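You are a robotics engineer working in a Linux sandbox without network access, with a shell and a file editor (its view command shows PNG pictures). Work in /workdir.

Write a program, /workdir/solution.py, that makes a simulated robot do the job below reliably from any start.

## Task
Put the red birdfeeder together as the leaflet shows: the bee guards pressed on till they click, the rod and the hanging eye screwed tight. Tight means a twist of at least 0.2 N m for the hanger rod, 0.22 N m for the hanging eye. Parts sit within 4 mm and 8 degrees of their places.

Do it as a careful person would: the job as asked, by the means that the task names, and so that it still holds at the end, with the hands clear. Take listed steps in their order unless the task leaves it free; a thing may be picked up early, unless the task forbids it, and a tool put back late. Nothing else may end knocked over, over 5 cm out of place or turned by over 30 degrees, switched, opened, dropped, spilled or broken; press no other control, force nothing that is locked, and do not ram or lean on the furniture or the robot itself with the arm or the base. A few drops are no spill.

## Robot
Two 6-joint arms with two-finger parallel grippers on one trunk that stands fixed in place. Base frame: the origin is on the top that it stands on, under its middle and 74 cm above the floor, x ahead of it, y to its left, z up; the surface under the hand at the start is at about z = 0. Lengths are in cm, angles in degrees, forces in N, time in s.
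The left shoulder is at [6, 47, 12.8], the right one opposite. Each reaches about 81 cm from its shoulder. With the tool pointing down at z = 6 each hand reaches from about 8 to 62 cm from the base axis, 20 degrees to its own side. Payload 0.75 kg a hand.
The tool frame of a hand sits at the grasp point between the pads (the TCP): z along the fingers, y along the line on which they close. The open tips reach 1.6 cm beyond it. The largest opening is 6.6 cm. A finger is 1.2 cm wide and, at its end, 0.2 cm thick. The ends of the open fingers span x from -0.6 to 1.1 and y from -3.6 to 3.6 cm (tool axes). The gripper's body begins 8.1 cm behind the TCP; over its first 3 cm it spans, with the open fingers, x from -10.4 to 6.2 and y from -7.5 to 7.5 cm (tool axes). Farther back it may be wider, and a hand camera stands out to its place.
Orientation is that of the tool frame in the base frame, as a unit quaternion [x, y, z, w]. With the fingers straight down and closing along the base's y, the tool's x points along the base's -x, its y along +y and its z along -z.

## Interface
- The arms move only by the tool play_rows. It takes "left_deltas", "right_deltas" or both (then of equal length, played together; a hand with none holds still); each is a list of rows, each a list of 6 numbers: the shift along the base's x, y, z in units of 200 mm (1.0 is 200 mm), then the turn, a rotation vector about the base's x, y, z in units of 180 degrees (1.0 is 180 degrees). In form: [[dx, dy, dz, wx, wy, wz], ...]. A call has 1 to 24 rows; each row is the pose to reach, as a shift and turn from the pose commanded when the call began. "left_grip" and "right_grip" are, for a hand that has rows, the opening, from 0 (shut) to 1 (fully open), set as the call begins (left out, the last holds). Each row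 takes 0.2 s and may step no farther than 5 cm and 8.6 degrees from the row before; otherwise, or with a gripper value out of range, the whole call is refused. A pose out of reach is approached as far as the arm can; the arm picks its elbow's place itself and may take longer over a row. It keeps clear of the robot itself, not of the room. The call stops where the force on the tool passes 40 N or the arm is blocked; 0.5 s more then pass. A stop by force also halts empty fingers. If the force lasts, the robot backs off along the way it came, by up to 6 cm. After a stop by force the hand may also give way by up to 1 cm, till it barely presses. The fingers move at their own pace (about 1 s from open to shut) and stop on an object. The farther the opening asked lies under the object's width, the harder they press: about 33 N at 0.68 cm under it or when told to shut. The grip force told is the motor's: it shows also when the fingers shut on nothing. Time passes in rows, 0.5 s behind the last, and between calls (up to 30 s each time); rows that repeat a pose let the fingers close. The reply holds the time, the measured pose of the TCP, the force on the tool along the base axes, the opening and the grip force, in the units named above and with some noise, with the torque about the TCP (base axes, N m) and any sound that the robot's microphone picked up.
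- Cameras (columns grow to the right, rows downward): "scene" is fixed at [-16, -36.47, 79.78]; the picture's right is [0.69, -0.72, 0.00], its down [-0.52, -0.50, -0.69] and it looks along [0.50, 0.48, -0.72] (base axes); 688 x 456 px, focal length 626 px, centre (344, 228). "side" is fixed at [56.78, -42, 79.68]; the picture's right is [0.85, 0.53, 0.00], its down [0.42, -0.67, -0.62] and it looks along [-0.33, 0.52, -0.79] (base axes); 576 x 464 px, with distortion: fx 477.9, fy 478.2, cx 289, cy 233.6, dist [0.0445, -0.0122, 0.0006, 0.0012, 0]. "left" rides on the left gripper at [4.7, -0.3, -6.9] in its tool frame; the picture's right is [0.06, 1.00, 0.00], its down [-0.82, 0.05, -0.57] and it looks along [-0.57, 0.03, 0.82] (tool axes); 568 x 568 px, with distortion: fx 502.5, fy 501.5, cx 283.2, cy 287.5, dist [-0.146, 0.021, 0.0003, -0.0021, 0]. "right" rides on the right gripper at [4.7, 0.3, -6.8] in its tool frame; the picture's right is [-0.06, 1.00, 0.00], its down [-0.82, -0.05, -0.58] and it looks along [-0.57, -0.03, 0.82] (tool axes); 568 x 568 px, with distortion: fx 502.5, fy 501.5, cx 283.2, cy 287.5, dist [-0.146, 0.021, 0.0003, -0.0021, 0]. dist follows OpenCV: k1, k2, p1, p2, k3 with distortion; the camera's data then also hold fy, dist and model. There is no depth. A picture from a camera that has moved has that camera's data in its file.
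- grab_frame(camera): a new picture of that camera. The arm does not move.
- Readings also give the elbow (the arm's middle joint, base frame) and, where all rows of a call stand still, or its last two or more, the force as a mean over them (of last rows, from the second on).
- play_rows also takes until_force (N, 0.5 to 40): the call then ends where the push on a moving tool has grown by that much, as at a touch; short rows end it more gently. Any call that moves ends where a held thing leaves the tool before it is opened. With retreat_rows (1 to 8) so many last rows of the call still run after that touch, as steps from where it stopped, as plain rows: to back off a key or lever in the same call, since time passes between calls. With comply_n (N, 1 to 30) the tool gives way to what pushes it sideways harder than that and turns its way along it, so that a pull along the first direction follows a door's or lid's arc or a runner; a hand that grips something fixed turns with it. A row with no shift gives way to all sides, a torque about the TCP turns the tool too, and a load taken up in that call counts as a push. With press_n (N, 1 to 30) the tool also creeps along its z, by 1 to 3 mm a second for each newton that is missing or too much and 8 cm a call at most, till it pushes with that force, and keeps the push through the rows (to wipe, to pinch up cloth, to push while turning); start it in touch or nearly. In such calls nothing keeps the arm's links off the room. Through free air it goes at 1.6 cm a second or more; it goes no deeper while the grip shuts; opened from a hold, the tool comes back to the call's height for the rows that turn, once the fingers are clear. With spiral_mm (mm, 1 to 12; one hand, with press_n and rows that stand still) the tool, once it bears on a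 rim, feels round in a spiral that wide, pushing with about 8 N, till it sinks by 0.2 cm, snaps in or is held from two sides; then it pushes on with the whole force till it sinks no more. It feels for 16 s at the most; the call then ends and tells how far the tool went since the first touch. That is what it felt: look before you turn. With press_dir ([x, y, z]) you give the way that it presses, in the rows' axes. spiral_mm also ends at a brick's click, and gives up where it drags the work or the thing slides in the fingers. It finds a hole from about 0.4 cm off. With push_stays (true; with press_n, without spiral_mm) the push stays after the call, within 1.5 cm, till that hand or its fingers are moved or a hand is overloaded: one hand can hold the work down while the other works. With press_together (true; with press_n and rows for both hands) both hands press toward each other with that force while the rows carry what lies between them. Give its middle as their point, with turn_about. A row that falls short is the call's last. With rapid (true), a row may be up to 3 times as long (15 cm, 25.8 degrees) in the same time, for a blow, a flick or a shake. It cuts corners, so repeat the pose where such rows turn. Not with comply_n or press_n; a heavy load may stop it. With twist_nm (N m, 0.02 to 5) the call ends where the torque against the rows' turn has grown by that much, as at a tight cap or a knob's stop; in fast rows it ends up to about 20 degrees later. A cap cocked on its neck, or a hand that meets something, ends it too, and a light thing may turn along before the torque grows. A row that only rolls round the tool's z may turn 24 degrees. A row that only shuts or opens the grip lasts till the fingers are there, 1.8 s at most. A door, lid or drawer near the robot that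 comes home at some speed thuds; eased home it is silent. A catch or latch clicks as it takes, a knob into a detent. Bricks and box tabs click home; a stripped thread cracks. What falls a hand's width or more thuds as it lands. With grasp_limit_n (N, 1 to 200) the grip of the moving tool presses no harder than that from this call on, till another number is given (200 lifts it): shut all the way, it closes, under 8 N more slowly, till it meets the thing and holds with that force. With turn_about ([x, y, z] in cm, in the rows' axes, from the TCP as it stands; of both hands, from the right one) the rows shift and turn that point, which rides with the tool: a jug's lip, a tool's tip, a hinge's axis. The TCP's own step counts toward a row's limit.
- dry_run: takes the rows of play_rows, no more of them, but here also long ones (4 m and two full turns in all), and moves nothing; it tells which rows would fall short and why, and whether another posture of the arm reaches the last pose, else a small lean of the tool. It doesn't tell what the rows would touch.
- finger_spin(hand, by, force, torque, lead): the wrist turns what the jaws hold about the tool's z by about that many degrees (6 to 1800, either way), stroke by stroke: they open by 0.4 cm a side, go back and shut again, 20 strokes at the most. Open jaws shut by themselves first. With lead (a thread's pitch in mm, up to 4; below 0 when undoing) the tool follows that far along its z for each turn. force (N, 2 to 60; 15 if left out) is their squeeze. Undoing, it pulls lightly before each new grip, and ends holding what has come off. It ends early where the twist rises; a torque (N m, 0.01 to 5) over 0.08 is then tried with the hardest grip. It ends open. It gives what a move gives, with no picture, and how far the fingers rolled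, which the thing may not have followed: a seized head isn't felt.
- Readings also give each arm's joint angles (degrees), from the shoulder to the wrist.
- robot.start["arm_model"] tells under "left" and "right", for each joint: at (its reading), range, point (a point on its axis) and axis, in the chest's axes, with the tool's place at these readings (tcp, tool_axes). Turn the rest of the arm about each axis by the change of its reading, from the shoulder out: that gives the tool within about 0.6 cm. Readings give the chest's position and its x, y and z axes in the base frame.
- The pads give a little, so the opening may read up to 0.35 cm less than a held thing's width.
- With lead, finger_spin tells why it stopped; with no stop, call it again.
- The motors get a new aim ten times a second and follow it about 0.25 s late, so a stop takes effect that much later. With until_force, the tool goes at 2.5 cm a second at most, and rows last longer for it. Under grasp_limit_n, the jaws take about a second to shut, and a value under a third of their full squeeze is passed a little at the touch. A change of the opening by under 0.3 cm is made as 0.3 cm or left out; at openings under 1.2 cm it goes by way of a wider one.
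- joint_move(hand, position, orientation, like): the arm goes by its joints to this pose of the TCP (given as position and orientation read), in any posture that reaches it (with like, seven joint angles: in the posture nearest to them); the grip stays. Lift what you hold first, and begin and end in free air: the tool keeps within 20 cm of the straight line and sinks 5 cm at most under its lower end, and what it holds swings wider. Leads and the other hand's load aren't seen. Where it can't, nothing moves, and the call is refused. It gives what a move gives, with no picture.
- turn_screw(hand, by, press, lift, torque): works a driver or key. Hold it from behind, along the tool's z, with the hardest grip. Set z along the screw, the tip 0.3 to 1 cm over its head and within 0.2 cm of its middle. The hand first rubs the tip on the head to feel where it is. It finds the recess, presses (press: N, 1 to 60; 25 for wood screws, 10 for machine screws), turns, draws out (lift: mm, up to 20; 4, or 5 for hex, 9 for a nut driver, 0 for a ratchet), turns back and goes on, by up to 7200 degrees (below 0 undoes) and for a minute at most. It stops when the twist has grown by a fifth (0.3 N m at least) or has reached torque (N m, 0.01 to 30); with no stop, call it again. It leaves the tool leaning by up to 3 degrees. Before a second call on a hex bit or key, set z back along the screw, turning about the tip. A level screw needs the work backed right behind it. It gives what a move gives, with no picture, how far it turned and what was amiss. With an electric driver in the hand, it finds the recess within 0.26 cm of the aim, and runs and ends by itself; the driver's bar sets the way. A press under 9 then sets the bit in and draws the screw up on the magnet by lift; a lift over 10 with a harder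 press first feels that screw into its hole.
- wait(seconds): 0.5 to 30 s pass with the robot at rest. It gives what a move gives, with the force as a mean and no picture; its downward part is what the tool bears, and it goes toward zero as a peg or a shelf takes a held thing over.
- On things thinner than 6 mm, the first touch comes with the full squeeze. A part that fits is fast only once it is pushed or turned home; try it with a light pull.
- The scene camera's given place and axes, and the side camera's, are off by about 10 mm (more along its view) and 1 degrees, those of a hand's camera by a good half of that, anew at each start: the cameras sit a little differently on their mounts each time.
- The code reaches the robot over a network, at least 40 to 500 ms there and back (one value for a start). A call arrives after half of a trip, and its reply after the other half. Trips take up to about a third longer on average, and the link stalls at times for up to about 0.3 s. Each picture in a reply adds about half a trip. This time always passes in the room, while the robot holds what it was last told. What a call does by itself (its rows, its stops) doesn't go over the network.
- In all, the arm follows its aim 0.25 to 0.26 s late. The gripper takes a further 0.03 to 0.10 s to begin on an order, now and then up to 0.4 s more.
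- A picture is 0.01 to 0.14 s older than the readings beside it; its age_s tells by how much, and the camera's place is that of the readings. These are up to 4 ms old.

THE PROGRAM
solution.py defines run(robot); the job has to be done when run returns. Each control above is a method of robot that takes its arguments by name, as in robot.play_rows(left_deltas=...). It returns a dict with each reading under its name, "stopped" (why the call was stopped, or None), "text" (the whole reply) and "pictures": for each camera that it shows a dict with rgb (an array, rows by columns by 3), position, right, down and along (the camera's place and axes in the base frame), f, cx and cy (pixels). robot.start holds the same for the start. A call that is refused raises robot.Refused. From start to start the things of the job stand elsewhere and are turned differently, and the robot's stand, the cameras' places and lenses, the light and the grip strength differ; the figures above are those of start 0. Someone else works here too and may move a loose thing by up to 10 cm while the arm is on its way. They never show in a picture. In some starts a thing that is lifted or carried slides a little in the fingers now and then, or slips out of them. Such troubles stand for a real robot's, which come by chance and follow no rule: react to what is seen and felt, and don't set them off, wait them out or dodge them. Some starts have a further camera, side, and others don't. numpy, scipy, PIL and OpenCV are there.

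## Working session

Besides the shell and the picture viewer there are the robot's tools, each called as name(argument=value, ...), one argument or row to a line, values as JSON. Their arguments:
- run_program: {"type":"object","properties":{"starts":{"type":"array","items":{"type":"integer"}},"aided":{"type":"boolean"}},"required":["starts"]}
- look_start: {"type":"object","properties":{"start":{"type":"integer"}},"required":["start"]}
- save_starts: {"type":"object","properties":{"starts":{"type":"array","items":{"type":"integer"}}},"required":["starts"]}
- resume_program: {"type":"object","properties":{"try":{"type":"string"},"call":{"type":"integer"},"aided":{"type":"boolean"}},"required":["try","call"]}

Start 0 reads:
clock: 0.0
left_position: [31.82, 15.48, 27.62]
left_orientation: [0.002, 1.0, 0.008, -0.006]
left_ft_force: [-0.4, -0.4, 0.6]
left_ft_torque: [0.0, -0.02, 0.03]
left_grip_width: 6.6
left_finger_force: 0.1
left_joint angles: [50.7, 11.6, 0.0, 65.6, 0.0, 103.9, 50.4]
left_elbow: [13.5, 37.81, 41.01]
right_position: [33.75, -9.6, 21.52]
right_orientation: [-0.004, 1.0, -0.008, -0.006]
right_ft_force: [0.3, 0.4, 0.9]
right_ft_torque: [-0.02, -0.04, 0.0]
right_grip_width: 6.6
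right_finger_force: 0.0
right_joint angles: [53.4, 22.9, 0.0, 60.7, 0.0, 97.6, 52.9]
right_elbow: [16.21, -33.2, 38.11]
chest position: [0.0, -0.01, 12.79]
chest axes: [[1.0, 0.0004, 0.0], [-0.0004, 1.0, 0.0], [0.0, 0.0, 1.0]]
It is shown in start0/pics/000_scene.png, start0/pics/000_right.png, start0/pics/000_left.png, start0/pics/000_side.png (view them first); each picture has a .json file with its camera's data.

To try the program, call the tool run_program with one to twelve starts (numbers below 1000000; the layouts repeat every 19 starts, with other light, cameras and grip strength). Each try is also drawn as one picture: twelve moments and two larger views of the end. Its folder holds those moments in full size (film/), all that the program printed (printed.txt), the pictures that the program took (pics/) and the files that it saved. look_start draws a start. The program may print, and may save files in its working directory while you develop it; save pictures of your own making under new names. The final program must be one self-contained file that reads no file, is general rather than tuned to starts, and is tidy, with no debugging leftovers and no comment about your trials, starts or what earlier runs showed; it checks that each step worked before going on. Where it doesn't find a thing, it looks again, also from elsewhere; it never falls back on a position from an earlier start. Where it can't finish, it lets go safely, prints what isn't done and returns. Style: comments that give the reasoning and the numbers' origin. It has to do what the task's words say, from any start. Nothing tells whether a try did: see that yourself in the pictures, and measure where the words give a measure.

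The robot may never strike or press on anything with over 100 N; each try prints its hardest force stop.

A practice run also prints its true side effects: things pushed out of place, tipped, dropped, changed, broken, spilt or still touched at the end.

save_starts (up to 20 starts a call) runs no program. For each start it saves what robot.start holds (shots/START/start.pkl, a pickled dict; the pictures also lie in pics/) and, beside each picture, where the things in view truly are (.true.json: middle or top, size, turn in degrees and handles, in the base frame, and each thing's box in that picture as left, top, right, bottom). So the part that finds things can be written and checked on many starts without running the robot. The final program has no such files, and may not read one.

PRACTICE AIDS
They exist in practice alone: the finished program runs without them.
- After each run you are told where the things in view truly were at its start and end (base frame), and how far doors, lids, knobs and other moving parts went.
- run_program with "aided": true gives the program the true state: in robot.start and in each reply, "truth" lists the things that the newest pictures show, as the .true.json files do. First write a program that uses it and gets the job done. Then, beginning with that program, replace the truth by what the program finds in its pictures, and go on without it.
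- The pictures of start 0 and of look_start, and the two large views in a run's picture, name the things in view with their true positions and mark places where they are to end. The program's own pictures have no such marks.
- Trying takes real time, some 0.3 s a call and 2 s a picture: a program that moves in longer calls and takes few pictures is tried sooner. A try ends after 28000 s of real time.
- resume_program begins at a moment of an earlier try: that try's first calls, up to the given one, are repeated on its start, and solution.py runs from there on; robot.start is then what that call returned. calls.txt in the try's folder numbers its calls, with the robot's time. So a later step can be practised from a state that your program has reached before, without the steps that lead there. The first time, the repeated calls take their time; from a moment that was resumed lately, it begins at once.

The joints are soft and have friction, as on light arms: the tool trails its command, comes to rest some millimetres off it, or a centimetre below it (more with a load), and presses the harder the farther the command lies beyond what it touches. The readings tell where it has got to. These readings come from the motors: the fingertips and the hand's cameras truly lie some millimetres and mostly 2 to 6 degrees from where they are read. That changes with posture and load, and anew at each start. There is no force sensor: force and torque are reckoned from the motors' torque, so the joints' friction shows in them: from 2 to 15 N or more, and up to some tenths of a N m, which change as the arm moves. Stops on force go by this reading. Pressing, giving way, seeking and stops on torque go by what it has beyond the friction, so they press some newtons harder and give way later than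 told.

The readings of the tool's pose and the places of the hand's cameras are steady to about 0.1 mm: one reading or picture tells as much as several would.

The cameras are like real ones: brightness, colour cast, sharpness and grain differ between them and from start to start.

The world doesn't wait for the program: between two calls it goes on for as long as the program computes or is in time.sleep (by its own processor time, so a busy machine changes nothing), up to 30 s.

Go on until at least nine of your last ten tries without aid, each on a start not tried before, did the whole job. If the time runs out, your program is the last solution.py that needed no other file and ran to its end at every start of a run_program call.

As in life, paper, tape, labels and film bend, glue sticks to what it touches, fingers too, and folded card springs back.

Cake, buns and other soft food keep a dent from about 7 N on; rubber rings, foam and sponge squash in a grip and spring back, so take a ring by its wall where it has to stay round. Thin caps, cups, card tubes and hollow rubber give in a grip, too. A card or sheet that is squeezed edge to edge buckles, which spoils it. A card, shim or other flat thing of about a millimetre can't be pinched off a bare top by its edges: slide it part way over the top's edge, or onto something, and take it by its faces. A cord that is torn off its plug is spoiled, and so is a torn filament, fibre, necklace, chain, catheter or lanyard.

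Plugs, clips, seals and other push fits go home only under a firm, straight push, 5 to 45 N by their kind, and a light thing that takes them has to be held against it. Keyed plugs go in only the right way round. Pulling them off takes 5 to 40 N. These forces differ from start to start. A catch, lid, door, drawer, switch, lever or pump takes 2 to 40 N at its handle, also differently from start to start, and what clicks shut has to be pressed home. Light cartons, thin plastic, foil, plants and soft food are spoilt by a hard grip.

```bash
cd /workdir; ls -laR . | head -60; nproc; free -g; python3 -c "import numpy, scipy, cv2, PIL, sys; print(sys.version, numpy.__version__, scipy.__version__, cv2.__version__)"; pip list 2>/dev/null
```

```text
.:
total 16
drwxr-xr-x  4 agent agent 4096 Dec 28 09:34 .
drwxr-xr-x 22 root  root  4096 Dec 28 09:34 ..
drwxr-xr-x  2 agent agent 4096 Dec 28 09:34 pics
drwxr-xr-x  3 agent agent 4096 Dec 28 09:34 start0

./pics:
total 8
drwxr-xr-x 2 agent agent 4096 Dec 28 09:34 .
drwxr-xr-x 4 agent agent 4096 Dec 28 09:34 ..

./start0:
total 12
drwxr-xr-x 3 agent agent 4096 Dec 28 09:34 .
drwxr-xr-x 4 agent agent 4096 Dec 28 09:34 ..
drwxr-xr-x 2 agent agent 4096 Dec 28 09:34 pics

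./start0/pics:
total 1796
drwxr-xr-x 2 agent agent   4096 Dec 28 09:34 .
drwxr-xr-x 3 agent agent   4096 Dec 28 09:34 ..
-rw-r--r-- 1 agent agent    271 Jan  1  1970 000_left.json
-rw-r--r-- 1 agent agent 435237 Jan  1  1970 000_left.png
-rw-r--r-- 1 agent agent    273 Jan  1  1970 000_right.json
-rw-r--r-- 1 agent agent 356943 Jan  1  1970 000_right.png
-rw-r--r-- 1 agent agent    194 Jan  1  1970 000_scene.json
-rw-r--r-- 1 agent agent 542950 Jan  1  1970 000_scene.png
-rw-r--r-- 1 agent agent    270 Jan  1  1970 000_side.json
-rw-r--r-- 1 agent agent 467536 Jan  1  1970 000_side.png
2
               total        used        free      shared  buff/cache   available
Mem:               3           0           3           0           0           3
Swap:              0           0           0
3.13.15 (main, Aug  5 2026, 12:25:43) [GCC 15.3.0] 2.3.5 1.16.1 4.12.0
```

View /workdir/start0/pics/000_scene.png

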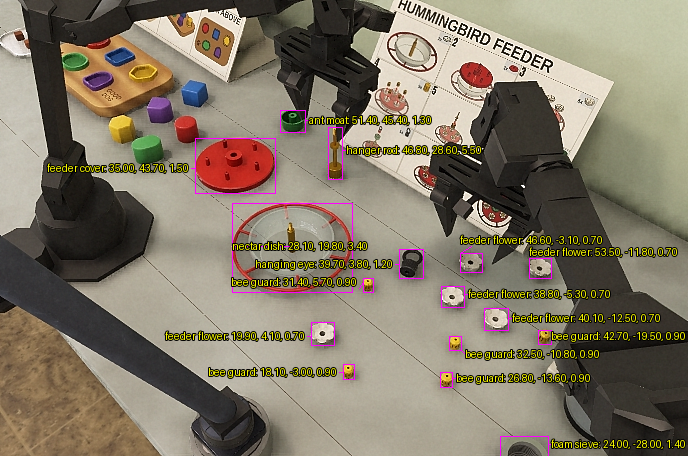

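View /workdir/start0/pics/000_right.png

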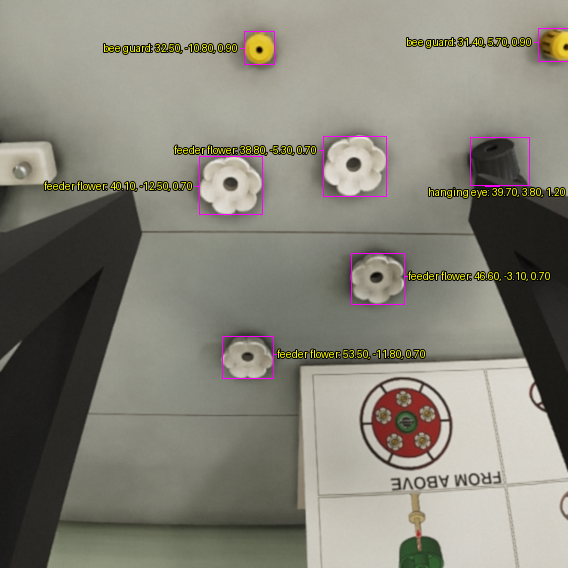

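View /workdir/start0/pics/000_left.png

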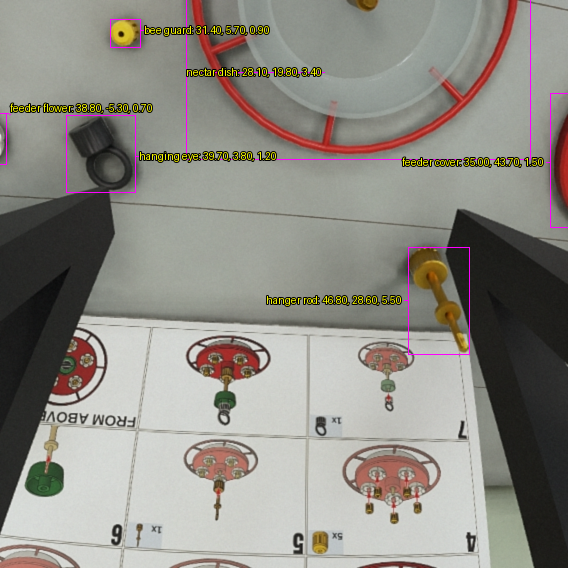

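View /workdir/start0/pics/000_side.png

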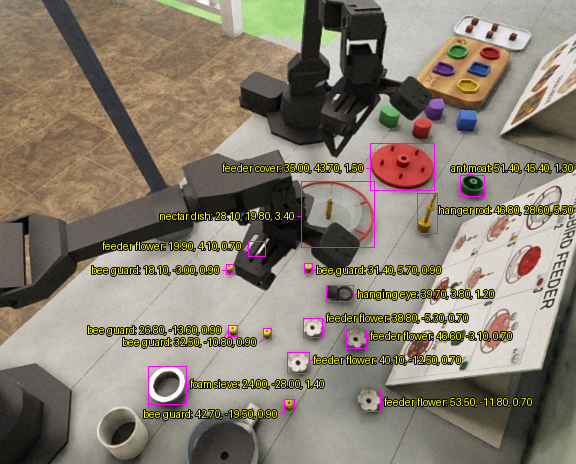

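save_starts(
  starts=[0,1,2,3,4,5,6,7,8,9,10,11,12,13,14,15,16,17,18],
)

```text
shots/0: start.pkl, pics/000_scene.true.json, pics/000_right.true.json, pics/000_left.true.json, pics/000_side.true.json
shots/1: start.pkl, pics/000_scene.true.json, pics/000_right.true.json, pics/000_left.true.json, pics/000_side.true.json
shots/2: start.pkl, pics/000_scene.true.json, pics/000_right.true.json, pics/000_left.true.json, pics/000_side.true.json
shots/3: start.pkl, pics/000_scene.true.json, pics/000_right.true.json, pics/000_left.true.json, pics/000_side.true.json
shots/4: start.pkl, pics/000_scene.true.json, pics/000_right.true.json, pics/000_left.true.json, pics/000_side.true.json
shots/5: start.pkl, pics/000_scene.true.json, pics/000_right.true.json, pics/000_left.true.json, pics/000_side.true.json
shots/6: start.pkl, pics/000_scene.true.json, pics/000_right.true.json, pics/000_left.true.json, pics/000_side.true.json
shots/7: start.pkl, pics/000_scene.true.json, pics/000_right.true.json, pics/000_left.true.json, pics/000_side.true.json
shots/8: start.pkl, pics/000_scene.true.json, pics/000_right.true.json, pics/000_left.true.json, pics/000_side.true.json
shots/9: start.pkl, pics/000_scene.true.json, pics/000_right.true.json, pics/000_left.true.json, pics/000_side.true.json
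shots/10: start.pkl, pics/000_scene.true.json, pics/000_right.true.json, pics/000_left.true.json, pics/000_side.true.json
shots/11: start.pkl, pics/000_scene.true.json, pics/000_right.true.json, pics/000_left.true.json, pics/000_side.true.json
shots/12: start.pkl, pics/000_scene.true.json, pics/000_right.true.json, pics/000_left.true.json, pics/000_side.true.json
shots/13: start.pkl, pics/000_scene.true.json, pics/000_right.true.json, pics/000_left.true.json, pics/000_side.true.json
shots/14: start.pkl, pics/000_scene.true.json, pics/000_right.true.json, pics/000_left.true.json, pics/000_side.true.json
shots/15: start.pkl, pics/000_scene.true.json, pics/000_right.true.json, pics/000_left.true.json, pics/000_side.true.json
shots/16: start.pkl, pics/000_scene.true.json, pics/000_right.true.json, pics/000_left.true.json, pics/000_side.true.json
shots/17: start.pkl, pics/000_scene.true.json, pics/000_right.true.json, pics/000_left.true.json, pics/000_side.true.json
shots/18: start.pkl, pics/000_scene.true.json, pics/000_right.true.json, pics/000_left.true.json, pics/000_side.true.json
```

```bash
cd /workdir; cat start0/pics/*.json; ls -R shots | head -40
```

```text
{"position": [27.15, 15.13, 34.57], "right": [-0.0542, 0.9984, 0.0173], "down": [0.8249, 0.035, 0.5642], "along": [0.5628, 0.0448, -0.8255], "f": 502.5, "cx": 283.2, "cy": 287.5, "fy": 501.5, "dist": [-0.146, 0.021, 0.0003, -0.0021, 0], "model": "radial", "age_s": 0.084}{"position": [29.2, -9.27, 28.41], "right": [0.0524, 0.9985, -0.0157], "down": [0.8243, -0.0344, 0.5651], "along": [0.5637, -0.0426, -0.8249], "f": 502.5, "cx": 283.2, "cy": 287.5, "fy": 501.5, "dist": [-0.146, 0.021, 0.0003, -0.0021, 0], "model": "radial", "age_s": 0.093}{"position": [-16.0, -36.47, 79.78], "right": [0.6935, -0.7204, 0.0], "down":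 [-0.5187, -0.4994, -0.6939], "along": [0.4999, 0.4813, -0.72], "f": 626.4, "cx": 344.0, "cy": 228.0, "age_s": 0.074}{"position": [56.78, -42.0, 79.68], "right": [0.8489, 0.5285, 0.0], "down": [0.416, -0.6683, -0.6167], "along": [-0.3259, 0.5236, -0.7872], "f": 477.9, "cx": 289.0, "cy": 233.6, "fy": 478.2, "dist": [0.0445, -0.0122, 0.0006, 0.0012, 0], "model": "radial", "age_s": 0.08}shots:
0
1
10
11
12
13
14
15
16
17
18
2
3
4
5
6
7
8
9

shots/0:
pics
start.pkl

shots/0/pics:
000_left.json
000_left.png
000_left.true.json
000_right.json
000_right.png
000_right.true.json
000_scene.json
000_scene.png
000_scene.true.json
000_side.json
000_side.png
000_side.true.json

shots/1:
```

```bash
cd /workdir; cat shots/0/pics/000_scene.true.json; echo; python3 -c "
import pickle
d=pickle.load(open('shots/0/start.pkl','rb'))
for k,v in d.items():
    if k=='pictures':
        for c,p in v.items(): print(c,{a:(b if a!='rgb' else b.shape) for a,b in p.items()})
    else: print(k,repr(v))
"
```

```text
{"time_s": 0.0, "things": [{"name": "nectar dish", "centre": [28.1, 19.8, 3.4], "size": [20.0, 20.0, 6.8], "yaw": -5.0, "tilt": 0, "foot_top_z": [0.0, 6.9], "box": [232, 203, 352, 292]}, {"name": "feeder cover", "centre": [35.0, 43.7, 1.5], "size": [14.9, 14.9, 2.9], "yaw": 90.0, "tilt": 0, "foot_top_z": [0.0, 2.9], "box": [195, 138, 275, 193]}, {"name": "feeder flower", "centre": [19.9, 4.1, 0.7], "size": [3.5, 3.3, 1.3], "yaw": -106.0, "tilt": 0, "foot_top_z": [0.0, 1.3], "box": [311, 322, 334, 345]}, {"name": "feeder flower", "centre": [53.5, -11.8, 0.7], "size": [3.5, 3.3, 1.3], "yaw": -121.0, "tilt": 0, "foot_top_z": [0.0, 1.3], "box": [529, 258, 551, 278]}, {"name": "feeder flower", "centre": [40.1, -12.5, 0.7], "size": [3.5, 3.3, 1.3], "yaw": -47.0, "tilt": 0, "foot_top_z": [0.0,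 1.3], "box": [484, 308, 508, 330]}, {"name": "feeder flower", "centre": [46.6, -3.1, 0.7], "size": [3.5, 3.3, 1.3], "yaw": -19.0, "tilt": 0, "foot_top_z": [0.0, 1.3], "box": [460, 253, 482, 272]}, {"name": "feeder flower", "centre": [38.8, -5.3, 0.7], "size": [3.5, 3.3, 1.3], "yaw": -101.0, "tilt": 0, "foot_top_z": [0.0, 1.3], "box": [441, 286, 464, 307]}, {"name": "ant moat", "centre": [51.4, 45.4, 1.3], "size": [5.0, 5.0, 2.6], "yaw": 118.0, "tilt": 0, "foot_top_z": [0.0, 2.6], "box": [280, 110, 305, 132]}, {"name": "bee guard", "centre": [31.4, 5.7, 0.9], "size": [1.5, 1.5, 1.7], "yaw": -106.0, "tilt": 0, "foot_top_z": [0.0, 1.7], "box": [363, 278, 373, 292]}, {"name": "bee guard", "centre": [18.1, -3.0, 0.9], "size": [1.5, 1.5, 1.7], "yaw": -1.0, "tilt": 0, "foot_top_z": [0.0, 1.7], "box": [343, 364, 354, 379]}, {"name": "bee guard", "centre": [26.8, -13.6, 0.9], "size": [1.5, 1.5, 1.7], "yaw": -170.0, "tilt": 0, "foot_top_z": [0.0, 1.7], "box": [440, 372, 452, 387]}, {"name": "bee guard", "centre": [42.7, -19.5, 0.9], "size": [1.5, 1.5, 1.7], "yaw": 169.0, "tilt": 0, "foot_top_z": [0.0, 1.7], "box": [538, 330, 551, 344]}, {"name": "bee guard", "centre": [32.5, -10.8, 0.9], "size": [1.5, 1.5, 1.7], "yaw": -152.0, "tilt": 0, "foot_top_z": [0.0, 1.7], "box": [449, 336, 461, 350]}, {"name": "hanger rod", "centre": [46.8, 28.6, 5.5], "size": [2.7, 2.6, 11.0], "yaw": 54.0, "tilt": 0, "foot_top_z": [0.0, 11.0], "box": [328, 127, 342, 179]}, {"name": "hanging eye", "centre": [39.7, 3.8, 1.2], "size": [3.6, 2.5, 5.2], "yaw": 116.0, "tilt": 90, "foot_top_z": [0.0, 2.5], "box": [399, 249, 423, 278]}, {"name": "foam sieve", "centre": [24.0, -28.0, 1.4], "size": [5.9, 5.9, 2.7], "yaw": -90.0, "tilt": 0, "foot_top_z": [0.0, 2.7], "box": [500, 436, 548, 456]}]}
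stopped None
text 'clock: 0.0\nleft_position: [31.82, 15.48, 27.62]\nleft_orientation: [0.002, 1.0, 0.008, -0.006]\nleft_ft_force: [-0.4, -0.4, 0.6]\nleft_ft_torque: [0.0, -0.02, 0.03]\nleft_grip_width: 6.6\nleft_finger_force: 0.1\nleft_joint angles: [50.7, 11.6, 0.0, 65.6, 0.0, 103.9, 50.4]\nleft_elbow: [13.5, 37.81, 41.01]\nright_position: [33.75, -9.6, 21.52]\nright_orientation: [-0.004, 1.0, -0.008, -0.006]\nright_ft_force: [0.3, 0.4, 0.9]\nright_ft_torque: [-0.02, -0.04, 0.0]\nright_grip_width: 6.6\nright_finger_force: 0.0\nright_joint angles: [53.4, 22.9, 0.0, 60.7, 0.0, 97.6, 52.9]\nright_elbow: [16.21, -33.2, 38.11]\nchest position: [0.0, -0.01, 12.79]\nchest axes: [[1.0, 0.0004, 0.0], [-0.0004, 1.0, 0.0], [0.0, 0.0, 1.0]]'
clock 0.0
left_position [31.82, 15.48, 27.62]
left_orientation [0.002, 1.0, 0.008, -0.006]
left_ft_force [-0.4, -0.4, 0.6]
left_ft_torque [0.0, -0.02, 0.03]
left_grip_width 6.6
left_finger_force 0.1
left_joint angles [50.7, 11.6, 0.0, 65.6, 0.0, 103.9, 50.4]
left_elbow [13.5, 37.81, 41.01]
right_position [33.75, -9.6, 21.52]
right_orientation [-0.004, 1.0, -0.008, -0.006]
right_ft_force [0.3, 0.4, 0.9]
right_ft_torque [-0.02, -0.04, 0.0]
right_grip_width 6.6
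right_finger_force 0.0
right_joint angles [53.4, 22.9, 0.0, 60.7, 0.0, 97.6, 52.9]
right_elbow [16.21, -33.2, 38.11]
chest position [0.0, -0.01, 12.79]
chest axes [[1.0, 0.0004, 0.0], [-0.0004, 1.0, 0.0], [0.0, 0.0, 1.0]]
scene {'position': array([-16.  , -36.47,  79.78]), 'right': array([ 0.6935, -0.7204,  0.    ]), 'down': array([-0.5187, -0.4994, -0.6939]), 'along': array([ 0.4999,  0.4813, -0.72  ]), 'f': 626.4, 'cx': 344.0, 'cy': 228.0, 'age_s': 0.074, 'rgb': (456, 688, 3)}
right {'position': array([29.2 , -9.27, 28.41]), 'right': array([ 0.0524,  0.9985, -0.0157]), 'down': array([ 0.8243, -0.0344,  0.5651]), 'along': array([ 0.5637, -0.0426, -0.8249]), 'f': 502.5, 'cx': 283.2, 'cy': 287.5, 'fy': 501.5, 'dist': array([-0.146 ,  0.021 ,  0.0003, -0.0021,  0.    ]), 'model': 'radial', 'age_s': 0.093, 'rgb': (568, 568, 3)}
left {'position': array([27.15, 15.13, 34.57]), 'right': array([-0.0542,  0.9984,  0.0173]), 'down': array([0.8249, 0.035 , 0.5642]), 'along': array([ 0.5628,  0.0448, -0.8255]), 'f': 502.5, 'cx': 283.2, 'cy': 287.5, 'fy': 501.5, 'dist': array([-0.146 ,  0.021 ,  0.0003, -0.0021,  0.    ]), 'model': 'radial', 'age_s': 0.084, 'rgb': (568, 568, 3)}
side {'position': array([ 56.78, -42.  ,  79.68]), 'right': array([0.8489, 0.5285, 0.    ]), 'down': array([ 0.416 , -0.6683, -0.6167]), 'along': array([-0.3259,  0.5236, -0.7872]), 'f': 477.9, 'cx': 289.0, 'cy': 233.6, 'fy': 478.2, 'dist': array([ 0.0445, -0.0122,  0.0006,  0.0012,  0.    ]), 'model': 'radial', 'age_s': 0.08, 'rgb': (464, 576, 3)}
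arm_model {'left': {'at': [50.68, 11.64, 0.0, 65.64, 0.02, 103.9, 50.38], 'range': [[-175.0, 175.0], [-104.0, 70.0], [0.0, 0.0], [2.0, 178.0], [-175.0, 175.0], [-105.0, 126.0], [-175.0, 175.0]], 'point': [[6.0, 47.0, -4.8], [6.0, 47.0, 0.0], [6.0, 47.0, 0.0], [13.53, 37.81, 28.19], [25.89, 22.72, 32.59], [32.07, 15.17, 34.8], [31.93, 15.33, 24.32]], 'axis': [[0.0, 0.0, -1.0], [0.7736, 0.6337, 0.0], [0.0, 0.0, 0.0], [0.7736, 0.6337, 0.0], [-0.6181, 0.7546, -0.2203], [0.7737, 0.6336, -0.0004], [0.0133, -0.0156, 0.9998]], 'slides': [False, False, False, False, False, False, False], 'tcp': [31.82, 15.48, 14.82], 'tool_axes': [[-0.9999, 0.0044, 0.0125], [0.0046, 0.9999, 0.0156], [-0.0125, 0.0156, -0.9998]]}, 'right': {'at': [53.4, 22.86, 0.0, 60.75, 0.03, 97.56, 52.88], 'range': [[-175.0, 175.0], [-104.0, 70.0], [0.0, 0.0], [2.0, 178.0], [-175.0, 175.0], [-105.0, 126.0], [-175.0, 175.0]], 'point': [[6.0, -47.0, -4.8], [6.0, -47.0, 0.0], [6.0, -47.0, 0.0], [16.22, -33.24, 25.33], [28.07, -17.28, 27.56], [34.0, -9.31, 28.68], [33.87, -9.47, 18.2]], 'axis': [[0.0, 0.0, 1.0], [-0.8028, 0.5963, 0.0], [0.0, 0.0, 0.0], [-0.8028, 0.5963, 0.0], [0.5926, 0.7978, 0.1114], [-0.8028, 0.5962, 0.0005], [-0.0125, -0.0161, -0.9998]], 'slides': [False, False, False, False, False, False, False], 'tcp': [33.76, -9.63, 8.71], 'tool_axes': [[-0.9999, -0.0082, 0.0119], [-0.0084, 0.9998, -0.016], [-0.0117, -0.0161, -0.9998]]}}
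```

look_start(
  start=1,
)

```text
clock: 0.0
left_position: [39.56, 46.87, 26.39]
left_orientation: [0.0, 1.0, 0.001, -0.01]
left_ft_force: [0.8, 0.2, -0.6]
left_ft_torque: [-0.02, 0.0, 0.01]
left_grip_width: 6.6
left_finger_force: 0.1
left_joint angles: [0.3, -3.4, 0.0, 87.2, -0.1, 97.4, 0.2]
left_elbow: [10.1, 47.01, 43.08]
right_position: [33.81, -36.06, 26.99]
right_orientation: [-0.002, 1.0, -0.004, -0.008]
right_ft_force: [1.0, 0.7, 0.8]
right_ft_torque: [-0.01, 0.0, -0.02]
right_grip_width: 6.6
right_finger_force: 0.1
right_joint angles: [21.5, -10.4, 0.0, 93.5, 0.0, 97.9, 21.3]
right_elbow: [6.4, -46.79, 43.4]
chest position: [0.02, -0.01, 12.78]
chest axes: [[1.0, 0.0004, 0.0], [-0.0004, 1.0, 0.0], [0.0, 0.0, 1.0]]
pictures: runs/002_start1/pics/000_scene.png, runs/002_start1/pics/000_right.png, runs/002_start1/pics/000_left.png, runs/002_start1/pics/000_side.png
```

```bash
cd /workdir; mkdir -p dev/out; cat > dev/mont.py <<'E'
import sys, cv2, numpy as np
def mont(files, out, cols=3, scale=1.0, labels=None):
    ims=[cv2.imread(f) if isinstance(f,str) else f for f in files]
    h=max(i.shape[0] for i in ims); w=max(i.shape[1] for i in ims)
    rows=(len(ims)+cols-1)//cols
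    M=np.zeros((rows*h,cols*w,3),np.uint8)
    for k,i in enumerate(ims):
        i=i.copy()
        if labels: cv2.putText(i,str(labels[k]),(5,20),0,0.6,(0,255,255),2)
        M[k//cols*h:k//cols*h+i.shape[0],k%cols*w:k%cols*w+i.shape[1]]=i
    if scale!=1: M=cv2.resize(M,None,fx=scale,fy=scale,interpolation=cv2.INTER_AREA if scale<1 else cv2.INTER_CUBIC)
    cv2.imwrite(out,M)
if __name__=='__main__':
    import os
    mont(sys.argv[4:],sys.argv[1],int(sys.argv[2]),float(sys.argv[3]),[os.path.basename(f) for f in sys.argv[4:]])
E
python3 -c "
import sys; sys.path.insert(0,'dev')
from mont import *
mont([f'shots/{i}/pics/000_scene.png' for i in range(1,10)],'dev/out/a.png',3,1,list(range(1,10)))
mont([f'shots/{i}/pics/000_scene.png' for i in range(10,19)],'dev/out/b.png',3,1,list(range(10,19)))
"
```

```text
(no output)
```

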